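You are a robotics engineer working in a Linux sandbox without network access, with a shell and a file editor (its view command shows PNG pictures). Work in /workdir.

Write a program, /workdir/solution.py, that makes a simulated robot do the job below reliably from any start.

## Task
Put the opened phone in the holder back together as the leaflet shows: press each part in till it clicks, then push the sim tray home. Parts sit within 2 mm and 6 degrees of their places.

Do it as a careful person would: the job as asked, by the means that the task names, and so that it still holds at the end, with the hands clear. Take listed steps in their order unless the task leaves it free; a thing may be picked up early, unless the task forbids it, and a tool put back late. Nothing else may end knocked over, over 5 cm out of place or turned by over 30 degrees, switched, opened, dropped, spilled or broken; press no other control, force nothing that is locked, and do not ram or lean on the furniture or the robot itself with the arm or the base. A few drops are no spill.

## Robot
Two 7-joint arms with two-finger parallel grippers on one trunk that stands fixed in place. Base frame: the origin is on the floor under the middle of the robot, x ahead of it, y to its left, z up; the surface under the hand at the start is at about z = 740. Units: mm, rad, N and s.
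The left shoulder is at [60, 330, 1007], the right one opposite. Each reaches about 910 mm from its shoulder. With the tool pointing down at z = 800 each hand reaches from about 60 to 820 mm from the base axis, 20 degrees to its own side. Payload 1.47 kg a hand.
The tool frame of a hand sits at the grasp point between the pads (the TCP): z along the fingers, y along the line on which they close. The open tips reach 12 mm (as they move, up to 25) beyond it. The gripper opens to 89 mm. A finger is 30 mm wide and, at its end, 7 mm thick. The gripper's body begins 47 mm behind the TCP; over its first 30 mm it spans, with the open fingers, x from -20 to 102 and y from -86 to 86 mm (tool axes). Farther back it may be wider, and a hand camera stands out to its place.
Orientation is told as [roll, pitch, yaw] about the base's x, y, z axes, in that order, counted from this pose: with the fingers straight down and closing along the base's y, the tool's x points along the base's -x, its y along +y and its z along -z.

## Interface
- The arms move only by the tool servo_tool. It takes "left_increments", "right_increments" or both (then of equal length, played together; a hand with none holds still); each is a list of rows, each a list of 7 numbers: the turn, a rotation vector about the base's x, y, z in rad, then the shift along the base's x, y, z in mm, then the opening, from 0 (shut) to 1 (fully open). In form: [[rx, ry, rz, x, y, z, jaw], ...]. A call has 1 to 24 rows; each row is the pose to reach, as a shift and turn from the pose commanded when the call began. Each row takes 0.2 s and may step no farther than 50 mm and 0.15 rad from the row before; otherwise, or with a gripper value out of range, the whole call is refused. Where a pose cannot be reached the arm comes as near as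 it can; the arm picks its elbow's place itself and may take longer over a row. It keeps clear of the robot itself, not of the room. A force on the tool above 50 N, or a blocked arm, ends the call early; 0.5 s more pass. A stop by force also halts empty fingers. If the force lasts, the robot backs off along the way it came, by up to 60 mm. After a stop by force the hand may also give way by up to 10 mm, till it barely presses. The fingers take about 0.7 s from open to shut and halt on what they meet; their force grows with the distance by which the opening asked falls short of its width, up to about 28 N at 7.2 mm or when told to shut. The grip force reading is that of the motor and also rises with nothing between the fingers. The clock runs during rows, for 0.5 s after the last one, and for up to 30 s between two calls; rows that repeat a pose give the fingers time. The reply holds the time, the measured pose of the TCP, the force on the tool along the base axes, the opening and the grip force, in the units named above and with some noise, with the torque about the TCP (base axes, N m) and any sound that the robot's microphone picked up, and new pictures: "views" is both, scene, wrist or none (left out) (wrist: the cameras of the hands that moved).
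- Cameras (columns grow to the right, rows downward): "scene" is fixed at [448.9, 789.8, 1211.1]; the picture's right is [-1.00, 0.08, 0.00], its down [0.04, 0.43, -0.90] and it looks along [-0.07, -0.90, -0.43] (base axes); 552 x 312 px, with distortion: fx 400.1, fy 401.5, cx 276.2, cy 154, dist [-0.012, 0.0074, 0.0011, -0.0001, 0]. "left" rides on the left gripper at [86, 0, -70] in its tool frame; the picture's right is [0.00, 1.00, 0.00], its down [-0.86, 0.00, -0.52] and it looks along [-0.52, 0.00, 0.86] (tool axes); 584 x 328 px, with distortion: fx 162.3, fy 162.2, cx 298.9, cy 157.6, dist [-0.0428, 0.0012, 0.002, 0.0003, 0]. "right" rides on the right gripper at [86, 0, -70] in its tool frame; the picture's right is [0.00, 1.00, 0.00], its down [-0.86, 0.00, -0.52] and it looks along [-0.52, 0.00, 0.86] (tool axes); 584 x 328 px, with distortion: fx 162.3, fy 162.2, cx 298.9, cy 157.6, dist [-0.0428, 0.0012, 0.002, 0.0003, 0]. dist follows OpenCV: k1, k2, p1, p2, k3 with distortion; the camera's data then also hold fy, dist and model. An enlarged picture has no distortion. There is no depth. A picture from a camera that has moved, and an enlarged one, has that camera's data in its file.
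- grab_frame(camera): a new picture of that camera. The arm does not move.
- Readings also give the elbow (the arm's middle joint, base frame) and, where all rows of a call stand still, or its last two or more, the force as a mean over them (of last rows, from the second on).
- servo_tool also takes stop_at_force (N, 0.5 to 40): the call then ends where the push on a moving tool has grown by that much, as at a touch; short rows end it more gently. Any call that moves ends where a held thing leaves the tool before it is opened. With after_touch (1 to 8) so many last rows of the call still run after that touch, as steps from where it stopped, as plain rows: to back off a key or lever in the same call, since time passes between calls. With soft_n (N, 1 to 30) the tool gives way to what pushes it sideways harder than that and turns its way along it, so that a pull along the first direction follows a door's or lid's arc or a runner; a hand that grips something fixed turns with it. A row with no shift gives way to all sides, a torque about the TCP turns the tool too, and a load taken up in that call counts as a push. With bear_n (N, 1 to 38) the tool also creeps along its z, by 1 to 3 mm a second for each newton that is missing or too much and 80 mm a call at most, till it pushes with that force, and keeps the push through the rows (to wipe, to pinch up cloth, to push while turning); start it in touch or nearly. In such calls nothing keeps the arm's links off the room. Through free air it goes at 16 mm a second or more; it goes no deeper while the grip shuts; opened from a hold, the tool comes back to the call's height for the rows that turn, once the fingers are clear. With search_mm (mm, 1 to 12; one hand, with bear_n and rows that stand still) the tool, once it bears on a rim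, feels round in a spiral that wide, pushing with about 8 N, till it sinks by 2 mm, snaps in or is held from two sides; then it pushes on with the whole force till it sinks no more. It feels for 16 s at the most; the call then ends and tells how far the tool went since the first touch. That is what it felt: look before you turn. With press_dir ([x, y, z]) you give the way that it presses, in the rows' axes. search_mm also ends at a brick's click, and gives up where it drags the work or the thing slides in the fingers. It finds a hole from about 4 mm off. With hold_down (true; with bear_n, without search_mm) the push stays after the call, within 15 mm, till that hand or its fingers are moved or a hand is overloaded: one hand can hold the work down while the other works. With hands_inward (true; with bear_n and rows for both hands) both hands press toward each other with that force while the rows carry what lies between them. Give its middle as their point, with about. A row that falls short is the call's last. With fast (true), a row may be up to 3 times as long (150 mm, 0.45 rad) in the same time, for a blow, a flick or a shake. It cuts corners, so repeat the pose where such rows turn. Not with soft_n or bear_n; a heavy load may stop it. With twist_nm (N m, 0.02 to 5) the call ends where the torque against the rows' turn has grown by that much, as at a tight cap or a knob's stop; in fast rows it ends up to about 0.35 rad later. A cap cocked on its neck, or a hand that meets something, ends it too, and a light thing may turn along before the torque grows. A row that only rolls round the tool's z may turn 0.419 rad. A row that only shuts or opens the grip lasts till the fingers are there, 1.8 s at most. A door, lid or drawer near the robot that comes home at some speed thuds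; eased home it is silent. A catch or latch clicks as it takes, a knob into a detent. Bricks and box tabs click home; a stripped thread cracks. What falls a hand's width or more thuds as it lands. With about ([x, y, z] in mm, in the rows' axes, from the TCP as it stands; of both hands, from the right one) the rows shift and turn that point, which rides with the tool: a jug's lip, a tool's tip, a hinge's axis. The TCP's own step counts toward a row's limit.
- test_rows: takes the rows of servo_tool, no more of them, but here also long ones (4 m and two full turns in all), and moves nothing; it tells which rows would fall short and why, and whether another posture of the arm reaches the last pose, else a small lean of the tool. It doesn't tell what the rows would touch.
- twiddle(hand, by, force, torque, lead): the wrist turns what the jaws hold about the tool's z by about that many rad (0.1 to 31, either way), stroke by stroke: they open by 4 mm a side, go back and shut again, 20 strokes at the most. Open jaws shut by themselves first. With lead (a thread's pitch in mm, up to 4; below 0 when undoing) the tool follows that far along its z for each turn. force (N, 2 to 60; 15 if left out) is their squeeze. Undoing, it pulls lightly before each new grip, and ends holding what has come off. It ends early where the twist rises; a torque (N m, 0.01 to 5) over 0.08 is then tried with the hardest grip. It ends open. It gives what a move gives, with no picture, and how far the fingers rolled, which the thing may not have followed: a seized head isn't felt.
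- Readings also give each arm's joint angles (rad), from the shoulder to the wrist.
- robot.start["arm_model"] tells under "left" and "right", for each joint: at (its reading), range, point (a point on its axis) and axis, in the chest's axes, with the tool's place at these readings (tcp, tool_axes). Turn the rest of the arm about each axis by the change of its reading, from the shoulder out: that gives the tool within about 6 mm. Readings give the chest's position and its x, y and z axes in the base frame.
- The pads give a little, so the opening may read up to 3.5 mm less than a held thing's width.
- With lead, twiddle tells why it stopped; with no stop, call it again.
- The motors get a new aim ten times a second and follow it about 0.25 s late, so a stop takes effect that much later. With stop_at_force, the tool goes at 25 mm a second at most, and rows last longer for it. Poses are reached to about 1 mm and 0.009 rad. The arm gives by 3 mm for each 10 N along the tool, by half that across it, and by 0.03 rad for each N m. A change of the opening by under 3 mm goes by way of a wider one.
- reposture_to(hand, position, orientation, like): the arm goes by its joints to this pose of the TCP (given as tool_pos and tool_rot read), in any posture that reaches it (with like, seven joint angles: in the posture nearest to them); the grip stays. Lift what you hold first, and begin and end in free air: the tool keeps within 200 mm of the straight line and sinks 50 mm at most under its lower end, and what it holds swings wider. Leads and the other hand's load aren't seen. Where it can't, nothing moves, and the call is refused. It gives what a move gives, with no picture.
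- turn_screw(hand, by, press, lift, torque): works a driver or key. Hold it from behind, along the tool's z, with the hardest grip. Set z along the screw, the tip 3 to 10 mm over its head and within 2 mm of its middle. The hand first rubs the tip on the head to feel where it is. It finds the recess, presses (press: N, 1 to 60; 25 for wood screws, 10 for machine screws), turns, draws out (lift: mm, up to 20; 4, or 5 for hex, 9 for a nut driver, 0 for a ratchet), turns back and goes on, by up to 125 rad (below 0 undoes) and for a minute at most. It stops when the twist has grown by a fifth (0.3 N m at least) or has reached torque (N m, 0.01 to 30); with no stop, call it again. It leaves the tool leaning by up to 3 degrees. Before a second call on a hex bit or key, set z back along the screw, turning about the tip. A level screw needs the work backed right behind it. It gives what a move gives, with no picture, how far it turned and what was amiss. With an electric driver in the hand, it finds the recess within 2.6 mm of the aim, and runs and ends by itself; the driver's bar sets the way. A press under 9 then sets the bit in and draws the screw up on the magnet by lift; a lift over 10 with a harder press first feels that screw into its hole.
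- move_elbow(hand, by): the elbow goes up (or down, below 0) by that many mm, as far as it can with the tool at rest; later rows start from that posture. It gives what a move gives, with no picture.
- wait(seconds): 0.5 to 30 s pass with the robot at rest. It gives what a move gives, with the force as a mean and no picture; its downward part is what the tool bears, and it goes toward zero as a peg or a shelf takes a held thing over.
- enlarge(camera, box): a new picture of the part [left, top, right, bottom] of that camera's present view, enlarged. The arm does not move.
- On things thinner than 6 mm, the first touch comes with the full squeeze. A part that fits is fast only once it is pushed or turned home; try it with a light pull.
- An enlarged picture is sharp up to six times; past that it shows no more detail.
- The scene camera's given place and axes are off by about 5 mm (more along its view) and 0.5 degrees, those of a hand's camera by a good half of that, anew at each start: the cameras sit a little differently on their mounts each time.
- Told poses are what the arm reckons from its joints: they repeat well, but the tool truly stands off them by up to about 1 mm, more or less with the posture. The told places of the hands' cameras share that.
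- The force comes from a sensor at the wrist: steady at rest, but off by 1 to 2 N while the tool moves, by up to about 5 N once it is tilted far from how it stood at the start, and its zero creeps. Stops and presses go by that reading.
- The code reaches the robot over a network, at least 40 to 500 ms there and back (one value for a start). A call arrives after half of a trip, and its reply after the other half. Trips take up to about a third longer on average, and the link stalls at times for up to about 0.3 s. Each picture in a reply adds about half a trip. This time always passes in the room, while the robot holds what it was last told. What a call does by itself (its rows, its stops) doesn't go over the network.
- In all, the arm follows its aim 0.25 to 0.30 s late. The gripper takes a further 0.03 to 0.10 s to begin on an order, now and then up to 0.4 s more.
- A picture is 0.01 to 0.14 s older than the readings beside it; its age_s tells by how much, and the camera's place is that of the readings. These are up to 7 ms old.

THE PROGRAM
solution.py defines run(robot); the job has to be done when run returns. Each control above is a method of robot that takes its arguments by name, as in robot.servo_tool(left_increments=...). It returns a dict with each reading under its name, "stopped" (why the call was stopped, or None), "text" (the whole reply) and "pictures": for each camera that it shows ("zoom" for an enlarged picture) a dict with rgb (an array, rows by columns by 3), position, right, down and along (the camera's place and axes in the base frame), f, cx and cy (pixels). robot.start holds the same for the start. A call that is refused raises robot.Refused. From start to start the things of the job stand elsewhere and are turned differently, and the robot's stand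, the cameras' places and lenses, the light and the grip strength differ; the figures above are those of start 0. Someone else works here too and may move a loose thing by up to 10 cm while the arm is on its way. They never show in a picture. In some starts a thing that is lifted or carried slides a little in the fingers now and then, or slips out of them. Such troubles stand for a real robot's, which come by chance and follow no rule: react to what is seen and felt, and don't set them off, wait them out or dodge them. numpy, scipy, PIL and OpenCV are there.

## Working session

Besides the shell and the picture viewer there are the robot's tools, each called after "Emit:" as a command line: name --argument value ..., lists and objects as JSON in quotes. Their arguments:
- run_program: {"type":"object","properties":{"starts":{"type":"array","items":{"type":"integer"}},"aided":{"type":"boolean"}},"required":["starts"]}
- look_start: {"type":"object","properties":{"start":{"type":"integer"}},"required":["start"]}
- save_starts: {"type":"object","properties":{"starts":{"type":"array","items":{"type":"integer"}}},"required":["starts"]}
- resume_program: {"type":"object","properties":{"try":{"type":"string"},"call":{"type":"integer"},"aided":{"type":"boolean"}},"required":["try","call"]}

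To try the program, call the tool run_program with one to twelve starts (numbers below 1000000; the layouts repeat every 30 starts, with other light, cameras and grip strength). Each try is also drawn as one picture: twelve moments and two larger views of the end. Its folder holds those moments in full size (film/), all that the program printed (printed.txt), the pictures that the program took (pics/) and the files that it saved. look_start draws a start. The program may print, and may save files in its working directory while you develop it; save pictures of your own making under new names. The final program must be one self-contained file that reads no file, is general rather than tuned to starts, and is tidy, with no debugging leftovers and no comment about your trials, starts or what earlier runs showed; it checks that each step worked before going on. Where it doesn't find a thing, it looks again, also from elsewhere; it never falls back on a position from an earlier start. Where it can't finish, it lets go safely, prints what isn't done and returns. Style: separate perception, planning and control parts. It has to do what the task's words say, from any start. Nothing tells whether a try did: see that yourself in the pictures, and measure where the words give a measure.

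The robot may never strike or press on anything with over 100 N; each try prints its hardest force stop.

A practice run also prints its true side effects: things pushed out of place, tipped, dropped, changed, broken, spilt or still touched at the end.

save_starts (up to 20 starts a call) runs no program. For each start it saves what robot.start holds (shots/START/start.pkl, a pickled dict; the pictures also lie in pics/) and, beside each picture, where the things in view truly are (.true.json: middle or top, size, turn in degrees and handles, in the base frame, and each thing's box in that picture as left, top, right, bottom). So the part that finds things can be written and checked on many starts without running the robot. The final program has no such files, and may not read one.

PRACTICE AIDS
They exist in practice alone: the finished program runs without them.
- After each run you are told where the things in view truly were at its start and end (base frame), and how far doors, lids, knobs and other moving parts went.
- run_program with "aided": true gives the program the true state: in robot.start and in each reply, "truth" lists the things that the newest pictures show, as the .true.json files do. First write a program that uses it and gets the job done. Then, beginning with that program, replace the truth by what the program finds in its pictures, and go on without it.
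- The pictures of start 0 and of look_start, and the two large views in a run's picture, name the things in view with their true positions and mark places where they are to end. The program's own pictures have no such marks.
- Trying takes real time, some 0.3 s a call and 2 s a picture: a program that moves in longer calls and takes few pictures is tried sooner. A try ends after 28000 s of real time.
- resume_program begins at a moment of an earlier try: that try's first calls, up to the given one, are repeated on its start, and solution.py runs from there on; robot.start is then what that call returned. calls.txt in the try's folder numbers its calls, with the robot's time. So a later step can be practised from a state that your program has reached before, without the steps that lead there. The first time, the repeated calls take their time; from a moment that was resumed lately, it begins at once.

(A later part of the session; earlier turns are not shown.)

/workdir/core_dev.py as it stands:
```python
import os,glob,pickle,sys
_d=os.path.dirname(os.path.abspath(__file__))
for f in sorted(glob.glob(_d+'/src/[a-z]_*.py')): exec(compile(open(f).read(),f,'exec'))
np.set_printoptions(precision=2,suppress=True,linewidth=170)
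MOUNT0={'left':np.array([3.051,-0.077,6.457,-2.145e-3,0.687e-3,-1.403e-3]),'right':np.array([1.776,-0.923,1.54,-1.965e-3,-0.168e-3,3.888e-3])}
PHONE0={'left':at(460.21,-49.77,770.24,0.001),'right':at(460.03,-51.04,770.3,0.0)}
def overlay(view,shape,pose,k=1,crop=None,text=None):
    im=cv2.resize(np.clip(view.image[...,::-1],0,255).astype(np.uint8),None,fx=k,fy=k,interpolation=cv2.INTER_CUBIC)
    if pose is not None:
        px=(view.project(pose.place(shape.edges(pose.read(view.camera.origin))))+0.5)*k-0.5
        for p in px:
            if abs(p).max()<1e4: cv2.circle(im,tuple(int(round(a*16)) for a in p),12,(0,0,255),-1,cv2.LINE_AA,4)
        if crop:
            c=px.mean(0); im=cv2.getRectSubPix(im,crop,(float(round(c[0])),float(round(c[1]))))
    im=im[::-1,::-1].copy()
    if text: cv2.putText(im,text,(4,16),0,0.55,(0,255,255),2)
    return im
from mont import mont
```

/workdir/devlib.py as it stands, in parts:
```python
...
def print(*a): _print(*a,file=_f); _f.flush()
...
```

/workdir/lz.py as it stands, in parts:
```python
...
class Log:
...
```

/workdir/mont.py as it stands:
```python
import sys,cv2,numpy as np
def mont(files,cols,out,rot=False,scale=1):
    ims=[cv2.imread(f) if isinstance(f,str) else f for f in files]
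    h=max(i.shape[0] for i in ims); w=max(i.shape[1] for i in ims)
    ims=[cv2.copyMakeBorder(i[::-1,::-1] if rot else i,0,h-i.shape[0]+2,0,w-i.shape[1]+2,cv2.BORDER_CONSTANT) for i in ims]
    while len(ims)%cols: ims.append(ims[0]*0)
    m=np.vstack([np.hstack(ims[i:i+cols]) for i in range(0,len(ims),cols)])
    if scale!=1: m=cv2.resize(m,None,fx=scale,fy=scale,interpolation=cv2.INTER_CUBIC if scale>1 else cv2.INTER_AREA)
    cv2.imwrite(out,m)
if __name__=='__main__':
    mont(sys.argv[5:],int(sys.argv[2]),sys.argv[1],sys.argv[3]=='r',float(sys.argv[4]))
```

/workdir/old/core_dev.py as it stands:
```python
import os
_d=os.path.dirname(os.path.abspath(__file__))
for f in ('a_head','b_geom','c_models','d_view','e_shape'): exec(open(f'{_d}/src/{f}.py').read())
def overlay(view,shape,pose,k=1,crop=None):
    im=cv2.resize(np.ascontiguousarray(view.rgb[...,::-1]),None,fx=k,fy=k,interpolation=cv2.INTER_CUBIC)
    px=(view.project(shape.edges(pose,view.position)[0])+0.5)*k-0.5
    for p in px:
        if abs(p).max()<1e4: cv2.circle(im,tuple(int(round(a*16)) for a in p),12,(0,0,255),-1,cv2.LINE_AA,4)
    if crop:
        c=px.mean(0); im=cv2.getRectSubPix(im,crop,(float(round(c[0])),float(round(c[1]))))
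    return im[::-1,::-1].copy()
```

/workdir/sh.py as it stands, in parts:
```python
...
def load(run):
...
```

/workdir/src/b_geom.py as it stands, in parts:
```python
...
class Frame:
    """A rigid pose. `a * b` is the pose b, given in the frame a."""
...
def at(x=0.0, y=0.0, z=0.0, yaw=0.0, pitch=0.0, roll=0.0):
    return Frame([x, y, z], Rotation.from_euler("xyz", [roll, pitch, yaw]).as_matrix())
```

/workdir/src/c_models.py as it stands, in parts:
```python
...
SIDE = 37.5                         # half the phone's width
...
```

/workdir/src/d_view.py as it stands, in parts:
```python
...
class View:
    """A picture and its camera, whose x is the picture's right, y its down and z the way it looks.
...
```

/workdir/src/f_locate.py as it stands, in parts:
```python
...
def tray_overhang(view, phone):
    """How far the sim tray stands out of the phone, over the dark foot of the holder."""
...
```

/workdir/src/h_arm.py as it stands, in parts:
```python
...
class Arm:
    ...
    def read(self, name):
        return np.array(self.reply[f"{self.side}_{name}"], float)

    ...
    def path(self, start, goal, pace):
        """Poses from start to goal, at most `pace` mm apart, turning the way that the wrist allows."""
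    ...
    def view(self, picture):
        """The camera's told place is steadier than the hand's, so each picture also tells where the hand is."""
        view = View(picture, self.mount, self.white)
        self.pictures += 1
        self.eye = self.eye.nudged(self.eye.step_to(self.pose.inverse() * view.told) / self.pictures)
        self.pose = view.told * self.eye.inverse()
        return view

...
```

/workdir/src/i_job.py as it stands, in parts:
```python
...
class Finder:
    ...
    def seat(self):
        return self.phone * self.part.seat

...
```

```bash
cd /workdir && ls runs/061_start583; ls runs/061_start583/pics | head -5; cat lz.py
```

```text
calls.txt
film
film.png
log.pkl
notes.txt
pics
printed.txt
solution.py
000_left.json
000_left.png
000_right.json
000_right.png
000_scene.json
# lazy log access: L=Log('032_start0'); L[i] -> entry with view ; L.show(idx,cols,scale)
from core_dev import *
class Log:
    def __init__(s,run):
        d=sorted(glob.glob(f'runs/{run}') or glob.glob(f'runs/{run}*'))[-1]; s.f=open(d+'/log.pkl','rb'); ix=d+'/log.idx'
        if os.path.exists(ix): s.ix=pickle.load(open(ix,'rb')); return
        s.ix=[]
        while 1:
            p=s.f.tell()
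            try: e=pickle.load(s.f)
            except EOFError: break
            s.ix.append((p,e['tag'],e['name']))
        pickle.dump(s.ix,open(ix,'wb'))
    def __getitem__(s,i):
        s.f.seek(s.ix[i][0]); e=pickle.load(s.f); o,a=e['camera']
        e['view']=View(dict(rgb=e['img'],position=o,right=a[:,0],down=a[:,1],along=a[:,2],f=e['focal'][0],fy=e['focal'][1],cx=e['centre'][0],cy=e['centre'][1],dist=e['dist']))
        for k in ('pose','guess'): e[k]=e[k] and Frame(*e[k])
        return e
    def show(s,idx,cols=3,scale=.6,fit=False):
        ims=[]
        for i in idx:
            e=s[i]; sh=SHAPES.get(e['name']); sh=sh.underside() if e.get('under') else sh
            ims.append(overlay(e['view'],sh,e['pose'] if fit and 'shown' not in e else None,text=f"{i} {e['tag']} {e['name']}"))
        mont(ims,cols,'pics/a.png',scale=scale)
if __name__=='__main__': Log(sys.argv[1]).show([int(a) for a in sys.argv[4:] if a!='f'],int(sys.argv[2]),float(sys.argv[3]),'f' in sys.argv)
Run042: ribbon sometimes turns 10 deg at release and STILL CLICKS (must verify pose after the click); finger drag holds torsion (rotate the finger to rotate the part)
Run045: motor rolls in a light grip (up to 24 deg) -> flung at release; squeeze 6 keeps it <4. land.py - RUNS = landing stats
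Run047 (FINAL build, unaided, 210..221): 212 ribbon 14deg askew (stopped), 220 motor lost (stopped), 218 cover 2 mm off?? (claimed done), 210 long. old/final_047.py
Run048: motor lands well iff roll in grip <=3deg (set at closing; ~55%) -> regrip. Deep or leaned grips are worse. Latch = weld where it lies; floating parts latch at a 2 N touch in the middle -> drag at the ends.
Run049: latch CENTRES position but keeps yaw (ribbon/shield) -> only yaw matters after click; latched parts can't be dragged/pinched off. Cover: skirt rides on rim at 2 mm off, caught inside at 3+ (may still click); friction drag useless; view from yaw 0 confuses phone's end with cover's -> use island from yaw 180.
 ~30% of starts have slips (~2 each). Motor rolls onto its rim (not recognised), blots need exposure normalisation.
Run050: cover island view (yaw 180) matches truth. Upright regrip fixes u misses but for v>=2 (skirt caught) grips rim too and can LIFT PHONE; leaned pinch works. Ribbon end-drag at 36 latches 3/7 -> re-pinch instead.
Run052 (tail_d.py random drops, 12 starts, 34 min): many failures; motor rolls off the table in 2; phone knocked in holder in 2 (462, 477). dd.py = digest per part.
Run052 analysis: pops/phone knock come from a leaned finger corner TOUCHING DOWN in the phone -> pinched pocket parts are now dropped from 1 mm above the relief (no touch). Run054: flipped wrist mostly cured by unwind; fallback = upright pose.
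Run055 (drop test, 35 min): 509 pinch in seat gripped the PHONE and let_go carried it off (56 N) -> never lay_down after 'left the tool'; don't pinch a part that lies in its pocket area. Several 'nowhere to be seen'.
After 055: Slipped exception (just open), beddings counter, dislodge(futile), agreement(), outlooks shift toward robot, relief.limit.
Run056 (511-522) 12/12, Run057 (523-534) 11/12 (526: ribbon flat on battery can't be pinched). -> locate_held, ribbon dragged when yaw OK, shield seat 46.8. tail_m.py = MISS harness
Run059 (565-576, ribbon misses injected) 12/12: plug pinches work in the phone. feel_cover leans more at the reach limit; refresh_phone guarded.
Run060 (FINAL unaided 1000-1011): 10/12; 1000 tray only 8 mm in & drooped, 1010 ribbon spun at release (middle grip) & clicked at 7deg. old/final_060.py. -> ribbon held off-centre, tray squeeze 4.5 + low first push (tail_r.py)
```

```bash
cd /workdir && cat src/c_models.py; cat src/h_arm.py
```

```text
# ---------------------------------------------------------------------------------------------------------------------
# The phone, the mats and the parts
# ---------------------------------------------------------------------------------------------------------------------

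Slab = namedtuple("Slab", "u v length width corner bottom top colour")

SILVER, BLACK, WHITE, COPPER = (185, 176, 170), (50, 50, 53), (240, 235, 238), (200, 128, 98)
TEAL, SLATE, BLUE, GREY = (75, 160, 162), (70, 70, 72), (70, 140, 205), (150, 148, 152)

LOOKS = {
    "main board": [
        (0, 0, 33, 46, 1, 0, 1, (52, 100, 68)), (3.6, 11.5, 21.5, 19.1, 0, 1.1, 2.05, SILVER),
        (5.3, -11, 18.6, 20, 0, 1.1, 2.05, SILVER), (5, -9.5, 10.1, 11.1, 0, 2.15, 2.15, COPPER),
        (-13.4, 14.4, 2.55, 9.3, 0, 1.35, 1.35, SILVER), (-13.4, -12.05, 2.2, 7.35, 0, 1.35, 1.35, SILVER)],
    "large camera": [
        (0, 0, 14.9, 14.9, 0.3, 0, 3.9, SILVER), (0, 0, 12, 12, 6, 4.2, 4.9, BLACK),
        (0, 0, 4.2, 4.2, 2.1, 5.15, 5.15, SILVER), (0, 0, 3, 3, 1.5, 5.15, 5.15, BLACK)],
    "small camera": [
        (0, 0, 11.9, 11.9, 0.3, 0, 3.6, (195, 150, 75)), (0, 0, 9.6, 9.6, 4.8, 3.85, 4.5, BLACK),
        (0, 0, 3.4, 3.4, 1.7, 4.75, 4.75, SILVER), (0, 0, 2.4, 2.4, 1.2, 4.75, 4.75, BLACK)],
    "earpiece": [(0, 0, 7, 16, 0.3, 0, 3.15, BLACK), (0, 0, 3.8, 12.2, 1.9, 3.5, 3.5, COPPER)],
    "vibration motor": [(0, 0, 10, 10, 5, 0, 3, (150, 140, 140)), (0, 0, 8.1, 8.1, 4.05, 3.6, 3.6, (210, 62, 60))],
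    "charging board": [
        (0, 0, 18, 30, 1, 0, 1.1, (62, 82, 128)), (-3, 8, 8.1, 10.1, 0, 1.3, 3.1, SILVER),
        (-5.3, -4.55, 7.3, 8.7, 0.8, 1.7, 3.75, SILVER), (5.5, 0, 3.7, 9.9, 0, 1.2, 3.3, BLACK),
        (5.5, 0, 2.55, 8.4, 0, 3.4, 3.4, SILVER)],
    "loudspeaker": [
        (0, 0, 18, 20, 0.8, 0, 3.95, (62, 63, 68)), (2.4, 0, 9.2, 14.1, 1.5, 4.5, 4.5, SILVER),
        (-6.5, 0, 3.15, 14.15, 0, 4.5, 4.5, WHITE)],
    "battery": [
        (0, 0, 77.6, 57.8, 0.5, 0, 3.5, (185, 180, 180)), (36.4, 0, 4.8, 57.6, 0, 4.2, 4.2, (215, 168, 45)),
        (36, -22.1, 6, 6, 0, 4.3, 4.3, BLACK)],
    "ribbon": [
        (0, 0, 98.1, 12.1, 0, 0.1, 0.3, (195, 120, 60)), (46.7, 0, 4, 10.1, 0, 0.35, 0.35, SILVER),
        (-46.7, 0, 4, 10.1, 0, 0.35, 0.35, SILVER)],
    "shield": [
        (4, 0, 24, 44, 2, 0.6, 0.9, (66, 66, 70)), (-10.5, 13, 11, 18, 1, 0.6, 0.9, (66, 66, 70)),
        *[(u, v, 2.9, 2.9, 1.45, 1, 1, SILVER) for u in (13, -5) for v in (19.05, -19.6)]],
    "cover": [(0, 0, 158, 75, 9, 0, 3, (55, 160, 165)), (56.7, 25.5, 37.3, 18, 7, 4, 4.8, BLACK)],
    "sim tray": [
        (0, 0, 15, 27.4, 1, 0, 1.35, (85, 158, 158)), (0, 5, 8.9, 12.3, 0.5, 1.35, 1.35, WHITE),
        (0, 5, 7.1, 9, 1.2, 1.35, 1.35, (202, 157, 78))],
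    "battery bed": [
        (-13, 0, 66, 48, 0, 0, 0, SLATE), *[(-13, v, 54.1, 8.1, 0, 0.05, 0.05, (190, 205, 230)) for v in (17, -17)]],
    "left mat": [(0, 0, 200, 210, 8, 0, 4, BLUE)],
    "right mat": [(0, 0, 240, 230, 8, 0, 4, BLUE)],
}
LOOKS["phone"] = [(0, 0, 158, 75, 9, 0, 4.5, TEAL), (0, 0, 152, 70, 6, 4.5, 0, GREY), *LOOKS["battery bed"],
                  (47.5, -10.1, 35, 48, 0, 0, 2, SLATE), (47.5, -22, 16.3, 24, 0, 2.05, 2.05, SILVER)]

TABLE = 740.0       # about where the table's top is; the heights that matter are felt
TABLE_FRONT = 300.0  # it begins a little nearer to the robot than that
PHONE_FLOOR = 30.2  # above the table
PHONE_BACK = -2.2   # the phone's underside, the walls of its pockets and its rim, above its floor
WALL = 1.8
RIM = 5.1
COVER_TOP = 6.8

# What the hands have to keep clear of, in the frame of the phone or of a mat.
HOLDER = [Slab(u, 0, length, width, corner, 0, top, None) for u, length, width, corner, top in (
    (0, 24, 164, 0, -22), (0, 198, 122, 0, -20), (-75, 18, 86, 0, 4), (75, 18, 86, 0, 4), (0, 158, 75, 9, RIM),
    (0, 152, 70, 6, WALL), (-12.5, 77, 57, 0, 0))]
PEDESTAL = 0.8   # its size, as a share of its part's
LEAFLET = 190.0  # how far the hand may go beyond the middle of the phone or of the mat, whichever is farther

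# side:     the hand that works the part, and so the mat that it lies on
# rest:     its pedestal, in the mat's frame
# seat:     its place, in the phone's frame
# symmetry: how many turns of it look alike
# grips:    the hand's yaw in its frame, the best first
# hold:     where the middle of the fingers' lower edge is when they grip it
# crown:    the point of its top that is felt and pressed
Part = namedtuple("Part", "name side rest seat symmetry grips hold crown")

PARTS = [  # in the leaflet's order
    Part("main board", "left", at(60, 55, 14.2), at(47.5, -10.1, 2.05), 1, (1, 0), (0, 0, -3), (1, 0, 2.1)),
    Part("large camera", "left", at(60, -15, 14.2), at(66, 25.5), 4, (0, 1), (0, 0, -1.2), (0, 0, 5.1)),
    Part("small camera", "left", at(60, -70, 14.2), at(46.5, 25.5), 4, (0, 1), (0, 0, -1.5), (0, 0, 4.75)),
    Part("earpiece", "left", at(0, -70, 14.2), at(71.5, -9), 2, (1, 0), (0, 0, -1.8), (-1.2, 0, 3.45)),
    Part("vibration motor", "left", at(-60, -70, 14.2), at(-65.5, 28), 0, (1, 0), (0, 0, -0.6), (0, -1.5, 3.6)),
    Part("charging board", "left", at(-60, 55, 14.2), at(-65.5, 4.5), 1, (1, 0), (0, 0, -3.5), (0, 0, 3.3)),
    Part("loudspeaker", "left", at(-60, -15, 14.2), at(-65.5, -23.2), 1, (1, 0), (0, 0, -1), (0, 0, 4.5)),
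    Part("battery", "right", at(58, 68, 14.2), at(-12.5, 0), 1, (0,), (0, 0, -1.8), (0, 0, 4.2)),
    Part("ribbon", "left", at(0, 35, 14.1, QUARTER), at(-13.4, 4.3, 4.2), 2, (0,), (-32, 0, -0.6), (0, 0, 0.3)),
    Part("shield", "right", at(-30, 68, 14.2), at(46.8, -10.1, 4.8), 1, (0,), (4, 0, -3.5), (3, 0, 1)),
    Part("cover", "right", at(0, -52, 17.2), at(0, 0, 3.1), 1, (2,), (0, 0, -3), (0, 0, 3.7)),
    Part("sim tray", "right", at(-88, 72, 14.2), at(47.55, -23.8, 0.05), 1, (-1,), (0, -18, -6), (0, 0, 1.35)),
]
MOTOR, (RIBBON, SHIELD, COVER, TRAY) = PARTS[4], PARTS[-4:]
SIDE = 37.5                         # half the phone's width
MOUTH = TRAY.seat * at(0, -27.4)    # the tray with its nose at the slot

# Parts with no pocket to guide them, and how far they may be turned when they are pressed.
UNGUIDED = {RIBBON: 0.075, SHIELD: 0.075, COVER: 0.02}


# ---------------------------------------------------------------------------------------------------------------------
# Control
# ---------------------------------------------------------------------------------------------------------------------

class Progress:
    """What both hands know: roughly where the phone is, what is in it, and how many clicks are still to be heard."""

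    def __init__(self):
        self.phone, self.fitted = at(560, 0), []
        self.owed = self.pops = 0

    def hear(self, reply):
        sounds = " ".join(line for line in reply.get("text", "").splitlines() if line.startswith("heard"))
        if sounds:
            note("   !", sounds)
        self.pops += sounds.count("pop")
        self.owed += sounds.count("pop") - sounds.count("snap") - sounds.count("click")


class Arm:
    """One arm with its gripper and camera."""

    def __init__(self, robot, side, progress):
        self.robot, self.side, self.progress = robot, side, progress
        self.reach = Reach(robot.start, side)
        self.take(robot.start)
        self.aim, self.opening = self.pose, self.gap
        self.lens = View(robot.start["pictures"][side])
        self.eye, self.pictures = self.pose.inverse() * self.lens.told, 1
        self.mount, self.white = np.zeros(6), white_of(self.lens)

    def order(self, control, **arguments):
        try:
            reply = control(**arguments)
        except self.robot.Refused as refusal:
            raise Trouble(f"the robot refused a move ({refusal})")
        self.progress.hear(reply)
        return reply

    def take(self, reply):
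        self.reply = reply
        self.pose = at(*self.read("tool_pos"), *self.read("tool_rot")[::-1])

    def read(self, name):
        return np.array(self.reply[f"{self.side}_{name}"], float)

    @property
    def gap(self):
        return float(self.read("finger_gap"))

    @property
    def grips(self):
        return self.read("grip_force") > 1.5 and self.gap > 3

    @property
    def contorted(self):
        """Whether the shoulder has swung round or the wrist has flipped over."""
        joints = self.read("joint angles")
        return abs(joints[0]) > 2.2 or joints[5] < -1.1

    def holds(self, width):
        return self.grips and -2.5 < self.gap - width < 1.5

    def is_at(self, pose, distance):
        miss = pose.step_to(self.pose)
        return np.linalg.norm(miss[:3]) < distance and np.linalg.norm(miss[3:]) < 0.015 + distance / 150

    def play(self, poses, openings=None, **options):
        """Send poses as the rows of one call. Tells whether something stopped the hand."""
        rows = [[*Rotation.from_matrix(pose.axes @ self.aim.axes.T).as_rotvec().tolist(),
                 *(pose.origin - self.aim.origin).tolist(), float(opening / OPEN)]
                for pose, opening in zip(poses, openings or [self.opening] * len(poses))]
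        self.take(self.order(self.robot.servo_tool, **{f"{self.side}_increments": rows}, **options))
        stopped = self.reply["stopped"]
        if stopped and "stop_at_force" not in options or not stopped and not self.is_at(poses[-1], 8):
            note("   !", stopped, poses[-1].step_to(self.pose), self.gap, self.read("joint angles"))
        self.aim = poses[-1] if not stopped and self.is_at(poses[-1], 8) else self.pose
        if stopped and "left the tool" in stopped:
            raise Slipped("it left the fingers")
        return bool(stopped)

    def unwind(self, *poses):
        """Go by the joints into the plain posture with the elbow up, at the first of these poses with a way to it."""
        reach = self.reach
        for pose in poses:
            like = [-reach.outward * reach.bearing(pose.origin), 0.4, 0, 1.9, 0, 1, reach.twist(pose) - np.pi]
            with suppress(Trouble):
                self.take(self.order(self.robot.reposture_to, hand=self.side, position=pose.origin.tolist(),
                                     orientation=Rotation.from_matrix(pose.axes).as_euler("xyz").tolist(),
                                     like=[float(angle) for angle in like]))
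                self.aim = self.pose
                return

    def path(self, start, goal, pace):
        """Poses from start to goal, at most `pace` mm apart, turning the way that the wrist allows."""
        def numbers(pose):
            lean = Rotation.from_matrix(pose.axes @ turn(-pose.yaw)).as_rotvec()
            return np.array([*pose.origin, self.reach.yaw(pose), *lean])

        first, last = numbers(start), numbers(goal)
        shift, swing, tilt = (np.linalg.norm(change) for change in np.split(last - first, [3, 4]))
        steps = np.linspace(first, last, int(max(shift / pace, (swing + tilt) / 0.13)) + 2)[1:]
        return [Frame(step[:3], Rotation.from_rotvec(step[4:]).as_matrix() @ turn(step[3])) for step in steps]

    def move(self, *goals, pace=40, opening=None, rest=1, **options):
        """Go through the goals in straight lines, as far as the arm follows. Tells whether something stopped it."""
        if opening is not None:
            self.opening = float(np.clip(opening, 0, OPEN))
        poses = [pose for start, goal in zip((self.aim, *goals), goals) for pose in self.path(start, goal, pace)]
        poses += poses[-1:] * rest
        for rows in np.array_split(poses, (len(poses) - 1) // 22 + 1):
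            stopped = self.play(list(rows), **options)
            if self.aim is not rows[-1]:
                break
        return stopped

    def travel(self, goal, floor, load, opening=None):
        """Go up till the hand and the points of its load are above the floor, then across, and down to the goal."""
        def clear(pose):
            return pose.raised(max(floor - pose.place(points)[:, 2].min(), 0))

        def glide(*goals, **options):
            if self.move(*goals, pace=pace, **options):
                raise Trouble("the hand met something on its way")

        def cross(**options):
            glide(*map(clear, [self.aim, *self.path(self.aim, goal, pace - 1)]), **options)

        points, pace = np.vstack([hand_points(0), *load]), 20 if load else 30
        if opening not in (None, self.opening) and not self.is_at(clear(self.pose), 5):
            glide(clear(self.aim), rest=0)
        cross(opening=opening)
        if not self.is_at(clear(goal), 6) or not load and self.contorted:
            note("* unwinding", self.read("joint angles"), clear(goal).step_to(self.pose))
            glide(clear(self.aim).raised(40))
            self.unwind(clear(goal).raised(40), *(self.reach.upright(clear(end).raised(100).origin, end.yaw)
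                                                  for end in (self.pose, goal)))
            cross()
        for _ in range(3):
            if self.is_at(goal, 1):
                return
            if not self.is_at(self.aim, 1):
                self.aim = self.pose
            glide(goal, **{"stop_at_force": 7} if goal.origin[2] < clear(goal).origin[2] - 12 else {})
        if not self.is_at(goal, 3):
            raise Trouble("the arm does not get there")

    def ease_fingers(self, opening):
        """Move the fingers slowly: shut at speed, they tip a thin part over."""
        openings = [*np.linspace(self.opening, opening, 13)[1:], opening, opening]
        self.opening = opening
        self.play([self.aim] * len(openings), openings)

    def feel(self, shift, force=2.0, pace=0.8):
        """Creep by the shift till the push has grown by the force. Tells whether it did."""
        return self.move(self.aim.shifted(shift), pace=pace, rest=0, stop_at_force=force)

    def settle(self, goal, tolerance, hop=(0, 0, 3)):
        """The arm lands with some scatter: hop off and land again till it is within the tolerances of the goal."""
        aim = goal
        for _ in range(8):
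            miss = self.pose.origin - goal.origin
            if np.all(abs(miss) <= tolerance):
                break
            aim = aim.shifted(-0.3 * miss)
            if self.move(aim.shifted(hop), aim, pace=4, stop_at_force=4):
                break

    def view(self, picture):
        """The camera's told place is steadier than the hand's, so each picture also tells where the hand is."""
        view = View(picture, self.mount, self.white)
        self.pictures += 1
        self.eye = self.eye.nudged(self.eye.step_to(self.pose.inverse() * view.told) / self.pictures)
        self.pose = view.told * self.eye.inverse()
        return view

    def look_around(self):
        return self.view(self.order(self.robot.grab_frame, camera=self.side)["pictures"][self.side])

    def look(self, pose, radius):
        """An enlarged picture of what lies within the radius of a pose."""
        return self.look_at(pose.place([radius * turn(angle)[:, 0] for angle in np.arange(8) * np.pi / 4]))

    def look_at(self, points, margin=0):
        """An enlarged picture of some points."""
        pixels = self.lens.project(points, (self.pose * self.eye).nudged(self.mount))
        size = self.lens.size * np.clip(((np.ptp(pixels, axis=0) + 2 * margin) / self.lens.size).max(), 1 / 6, 1)
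        corner = np.clip((pixels.min(0) + pixels.max(0) - size) / 2, 0, self.lens.size - size)
        box = [*corner.tolist(), *(corner + size).tolist()]
        return self.view(self.order(self.robot.enlarge, camera=self.side, box=box)["pictures"]["zoom"])
```

```bash
cd /workdir && cat > tr1.py <<'E'
from lz import *
ims=[]
for run,i in (('061_start583',42),('061_start584',41),('061_start585',41),('061_start585',42),('061_start587',45),('061_start587',46)):
    L=Log(run); e=L[i]
    ims.append(overlay(e['view'],None,None,text=f"{run} {i} {e['tag']}"))
mont(ims,3,'pics/a.png',scale=0.8)
E
python tr1.py; grep -n "TIME UP\|truth\|sim tray" runs/061_start583/printed.txt | tail -5
```

```text
1:FAILED ['sim tray:False']
```

View /workdir/pics/a.png

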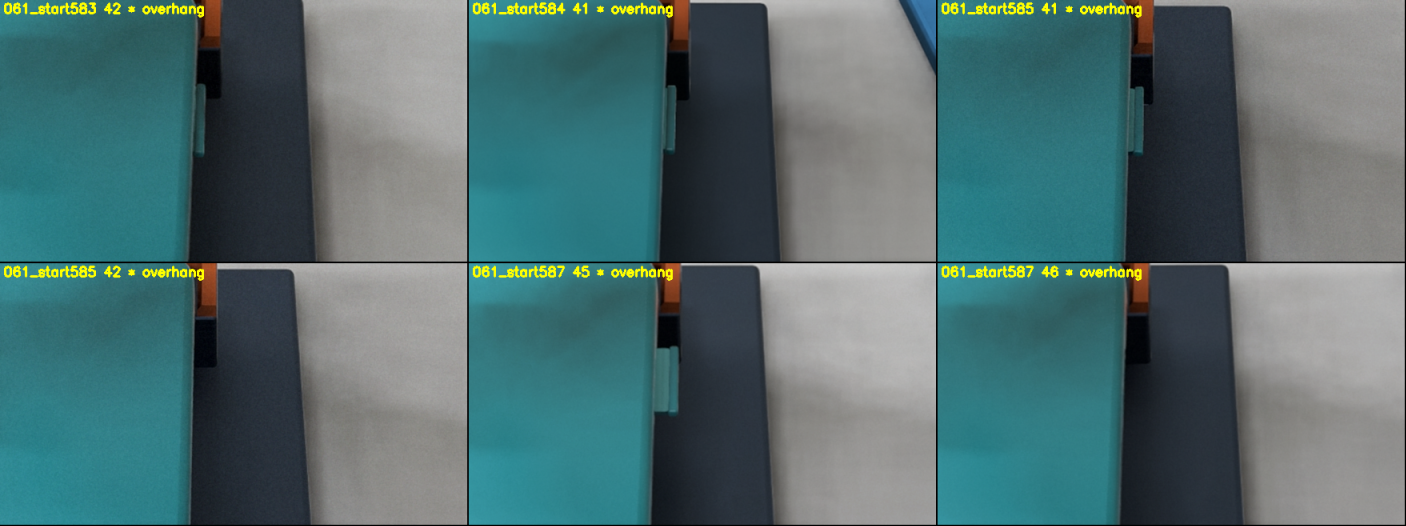

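```bash
cd /workdir && cat > tr2.py <<'E'
from lz import *
import sys
out=[]
for d in sorted(glob.glob('runs/061_*')+glob.glob('runs/059_*')+glob.glob('runs/057_*')):
    run=os.path.basename(d)
    try: L=Log(run)
    except Exception as x: print(run,x); continue
    for i,(p,t,n) in enumerate(L.ix):
        if 'overhang' in t:
            e=L[i]
            if not out: print(e.keys())
            out.append((run,i,e))
for o in out: o[2].pop('view',None); 
pickle.dump([(r,i,{k:v for k,v in e.items() if k not in('pose','guess')}) for r,i,e in out],open('oh.pkl','wb')); print(len(out))
E
time python tr2.py; grep -n "def plan" -A14 src/d_view.py
```

```text
dict_keys(['tag', 'name', 'img', 'camera', 'focal', 'centre', 'dist', 'pose', 'guess', 'phone', 'view'])
92
49:    def plan(self, plane, count, cell):
50-        """The picture laid flat on a frame's xy plane, `count` cells to each side, and which of the cells it shows."""
51-        x, y = np.meshgrid(*[np.arange(-count, count + 1) * cell] * 2)
52-        pixels = self.project(plane.place(np.stack([x, y, 0 * x], -1)))
53-        image = cv2.GaussianBlur(self.image, (0, 0), max(0.35 * cell * self.scale(plane.origin), 0.3))
54-        return self.sample(pixels, image), self.inside(pixels)
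55-
56-    def covers(self, frame, half, points):
57-        """Which points are seen through a rectangle of that half size in a frame's xy plane."""
58-        lens, ends = frame.read(self.camera.origin), frame.read(points)
59-        return np.all(abs(lens[:2] + (ends - lens)[..., :2] * lens[2] / (lens[2] - ends[..., 2:])) < half, axis=-1)
60-
61-    def slide(self, pose, z):
62-        """The pose moved along the line of sight to the height z."""
63-        ray = pose.origin - self.camera.origin
real	0m1.714s
user	0m0.727s
sys	0m1.014s
```

```bash
cd /workdir && cat > tr3.py <<'E'
from core_dev import *
D=pickle.load(open('oh.pkl','rb'))
def mk(e):
    o,a=e['camera']
    return View(dict(rgb=e['img'],position=o,right=a[:,0],down=a[:,1],along=a[:,2],f=e['focal'][0],fy=e['focal'][1],cx=e['centre'][0],cy=e['centre'][1],dist=e['dist']))
def new(view, phone):
    count, cell = 72, 0.25
    plan, _ = view.plan(phone * at(TRAY.seat.origin[0], -SIDE - 10, 0.7, np.pi), count, cell)
    green, aside = plan[..., 1], abs(np.arange(-count, count + 1)) * cell
    tray, beside = aside < 6, (aside > 10) & (aside < 14)
    dark = np.median(green[count - 20:count + 20, beside])
    extent = (green > 0.65 * dark + 0.35 * np.median(green[:12]))[:count + 40].sum(0) * cell
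    return np.median(extent[tray]) - np.median(extent[beside]), plan
ims=[];s=''
for r,i,e in D:
    v=mk(e); ph=Frame(*e['phone'])
    n,plan=new(v,ph); o=tray_overhang(v,ph)
    s+=f"{r[:3]}/{r[-3:]}#{i} {o:.1f}>{n:.1f} | "
    im=np.ascontiguousarray(np.clip(plan*(255 if plan.max()<=2 else 1),0,255).astype(np.uint8))
    cv2.putText(im,f"{o:.1f}>{n:.1f}",(2,140),0,0.45,(255,255,0),1)
    ims.append(im)
print(s)
ims=ims[-48:]
from PIL import Image
Image.fromarray(np.vstack([np.hstack(ims[k:k+12]) for k in range(0,48,12)])).save('pics/a.png')
E
python tr3.py
```

```text
057/523#127 13.2>13.2 | 057/523#128 0.2>0.2 | 057/524#92 14.4>14.4 | 057/524#93 0.0>0.0 | 057/525#117 13.2>13.2 | 057/525#118 0.0>0.0 | 057/527#97 15.4>15.4 | 057/527#98 0.0>0.0 | 057/528#89 13.8>13.8 | 057/528#90 13.8>13.8 | 057/528#91 0.0>0.0 | 057/529#109 14.8>14.8 | 057/529#110 8.2>8.2 | 057/529#111 0.2>0.2 | 057/530#90 14.5>14.5 | 057/530#91 0.0>0.0 | 057/531#96 13.5>13.5 | 057/531#97 0.0>0.0 | 057/532#85 14.0>14.0 | 057/532#86 0.0>0.0 | 057/533#102 14.8>14.8 | 057/533#103 0.0>0.0 | 057/534#104 13.8>13.8 | 057/534#105 0.2>0.2 | 059/565#101 14.4>14.4 | 059/565#102 14.0>14.0 | 059/565#103 0.2>0.2 | 059/566#108 13.0>13.0 | 059/566#109 0.0>0.0 | 059/567#114 14.0>14.0 | 059/567#115 0.2>0.2 | 059/568#101 14.2>14.2 | 059/568#102 0.0>0.0 | 059/569#103 14.2>14.2 | 059/569#104 0.0>0.0 | 059/570#118 15.0>15.0 | 059/570#119 0.0>0.0 | 059/571#95 13.5>13.5 | 059/571#96 13.2>13.2 | 059/571#97 0.0>0.0 | 059/572#108 13.5>13.5 | 059/572#109 0.0>0.0 | 059/573#88 14.2>14.2 | 059/573#89 0.2>0.2 | 059/574#99 13.6>13.6 | 059/574#100 0.0>0.0 | 059/575#100 14.8>14.8 | 059/575#101 0.0>0.0 | 059/576#100 14.8>14.8 | 059/576#101 13.5>13.5 | 059/576#102 0.1>0.1 | 061/577#42 20.1>20.1 | 061/577#43 20.0>20.0 | 061/577#44 20.0>20.0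 | 061/577#45 4.2>4.2 | 061/577#46 0.0>0.0 | 061/578#42 20.2>19.5 | 061/578#43 19.6>19.6 | 061/578#44 0.8>2.0 | 061/579#46 20.0>20.0 | 061/579#47 19.8>19.8 | 061/579#48 19.2>19.2 | 061/579#49 17.2>17.2 | 061/579#50 17.2>17.2 | 061/579#51 12.5>12.5 | 061/579#52 0.0>0.0 | 061/580#46 18.5>18.5 | 061/580#47 1.0>2.2 | 061/581#44 19.6>19.6 | 061/581#45 19.5>19.5 | 061/581#46 16.2>16.2 | 061/581#47 4.0>4.0 | 061/581#48 0.0>0.0 | 061/582#41 19.0>19.0 | 061/582#42 0.2>1.8 | 061/583#41 18.0>18.0 | 061/583#42 0.0>0.8 | 061/584#40 13.5>13.5 | 061/584#41 0.5>1.8 | 061/585#40 14.2>14.2 | 061/585#41 3.0>3.0 | 061/585#42 0.0>0.0 | 061/586#41 20.0>19.8 | 061/586#42 19.8>19.8 | 061/586#43 19.0>19.0 | 061/586#44 0.2>1.2 | 061/587#43 19.8>19.8 | 061/587#44 19.4>19.4 | 061/587#45 4.6>4.6 | 061/587#46 0.0>0.0 | 061/590#42 18.1>18.1 | 061/590#43 1.0>2.2 | 
```

View /workdir/pics/a.png

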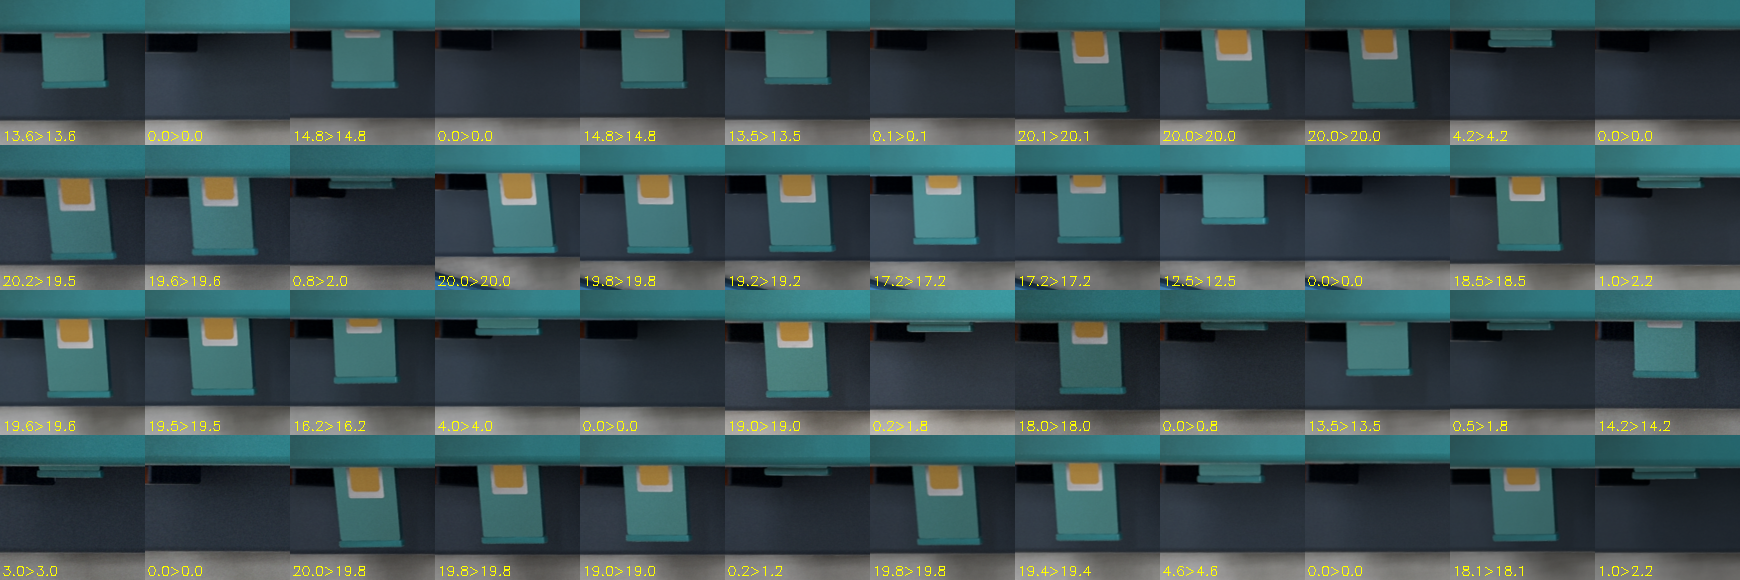

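```bash
cd /workdir && python - <<'E'
s=open('tr3.py').read()
a=s.index("    green, aside"); b=s.index("ims=[];")
s=s[:a]+'''    teal, aside = (plan[..., 1] - plan[..., 0])[:count + 46], abs(np.arange(-count, count + 1)) * cell
    tray, beside = aside < 6, (aside > 10) & (aside < 14)
    dark = np.median(teal[count - 20:count + 20, beside])
    extent = len(teal) - np.argmax(teal[::-1] > 0.8 * dark + 0.2 * np.median(teal[:12]), axis=0)
    return (np.median(extent[tray]) - np.median(extent[beside])) * cell, plan
'''+s[b:]
open('tr3.py','w').write(s)
E
python tr3.py
```

```text
057/523#127 13.2>13.2 | 057/523#128 0.2>0.0 | 057/524#92 14.4>14.5 | 057/524#93 0.0>0.0 | 057/525#117 13.2>13.2 | 057/525#118 0.0>0.0 | 057/527#97 15.4>15.4 | 057/527#98 0.0>0.0 | 057/528#89 13.8>14.0 | 057/528#90 13.8>13.8 | 057/528#91 0.0>0.0 | 057/529#109 14.8>14.8 | 057/529#110 8.2>8.4 | 057/529#111 0.2>0.2 | 057/530#90 14.5>14.9 | 057/530#91 0.0>0.0 | 057/531#96 13.5>13.8 | 057/531#97 0.0>0.0 | 057/532#85 14.0>14.0 | 057/532#86 0.0>0.0 | 057/533#102 14.8>15.2 | 057/533#103 0.0>0.0 | 057/534#104 13.8>13.8 | 057/534#105 0.2>0.2 | 059/565#101 14.4>14.4 | 059/565#102 14.0>14.5 | 059/565#103 0.2>0.5 | 059/566#108 13.0>13.0 | 059/566#109 0.0>0.0 | 059/567#114 14.0>14.1 | 059/567#115 0.2>0.2 | 059/568#101 14.2>14.4 | 059/568#102 0.0>0.2 | 059/569#103 14.2>14.2 | 059/569#104 0.0>0.0 | 059/570#118 15.0>15.1 | 059/570#119 0.0>0.2 | 059/571#95 13.5>13.8 | 059/571#96 13.2>13.8 | 059/571#97 0.0>0.2 | 059/572#108 13.5>13.9 | 059/572#109 0.0>0.0 | 059/573#88 14.2>14.4 | 059/573#89 0.2>0.2 | 059/574#99 13.6>14.0 | 059/574#100 0.0>0.0 | 059/575#100 14.8>14.8 | 059/575#101 0.0>0.0 | 059/576#100 14.8>14.9 | 059/576#101 13.5>13.6 | 059/576#102 0.1>0.2 | 061/577#42 20.1>20.5 | 061/577#43 20.0>20.0 | 061/577#44 20.0>20.0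 | 061/577#45 4.2>4.5 | 061/577#46 0.0>0.2 | 061/578#42 20.2>20.2 | 061/578#43 19.6>19.6 | 061/578#44 0.8>2.8 | 061/579#46 20.0>20.0 | 061/579#47 19.8>19.8 | 061/579#48 19.2>19.2 | 061/579#49 17.2>17.2 | 061/579#50 17.2>17.2 | 061/579#51 12.5>12.5 | 061/579#52 0.0>0.0 | 061/580#46 18.5>18.5 | 061/580#47 1.0>2.8 | 061/581#44 19.6>19.5 | 061/581#45 19.5>19.5 | 061/581#46 16.2>16.2 | 061/581#47 4.0>4.0 | 061/581#48 0.0>0.0 | 061/582#41 19.0>19.1 | 061/582#42 0.2>2.8 | 061/583#41 18.0>18.2 | 061/583#42 0.0>2.2 | 061/584#40 13.5>13.5 | 061/584#41 0.5>2.5 | 061/585#40 14.2>14.2 | 061/585#41 3.0>3.1 | 061/585#42 0.0>0.0 | 061/586#41 20.0>20.0 | 061/586#42 19.8>19.8 | 061/586#43 19.0>19.0 | 061/586#44 0.2>2.2 | 061/587#43 19.8>20.0 | 061/587#44 19.4>19.5 | 061/587#45 4.6>4.8 | 061/587#46 0.0>0.1 | 061/590#42 18.1>18.5 | 061/590#43 1.0>2.8 | 
```

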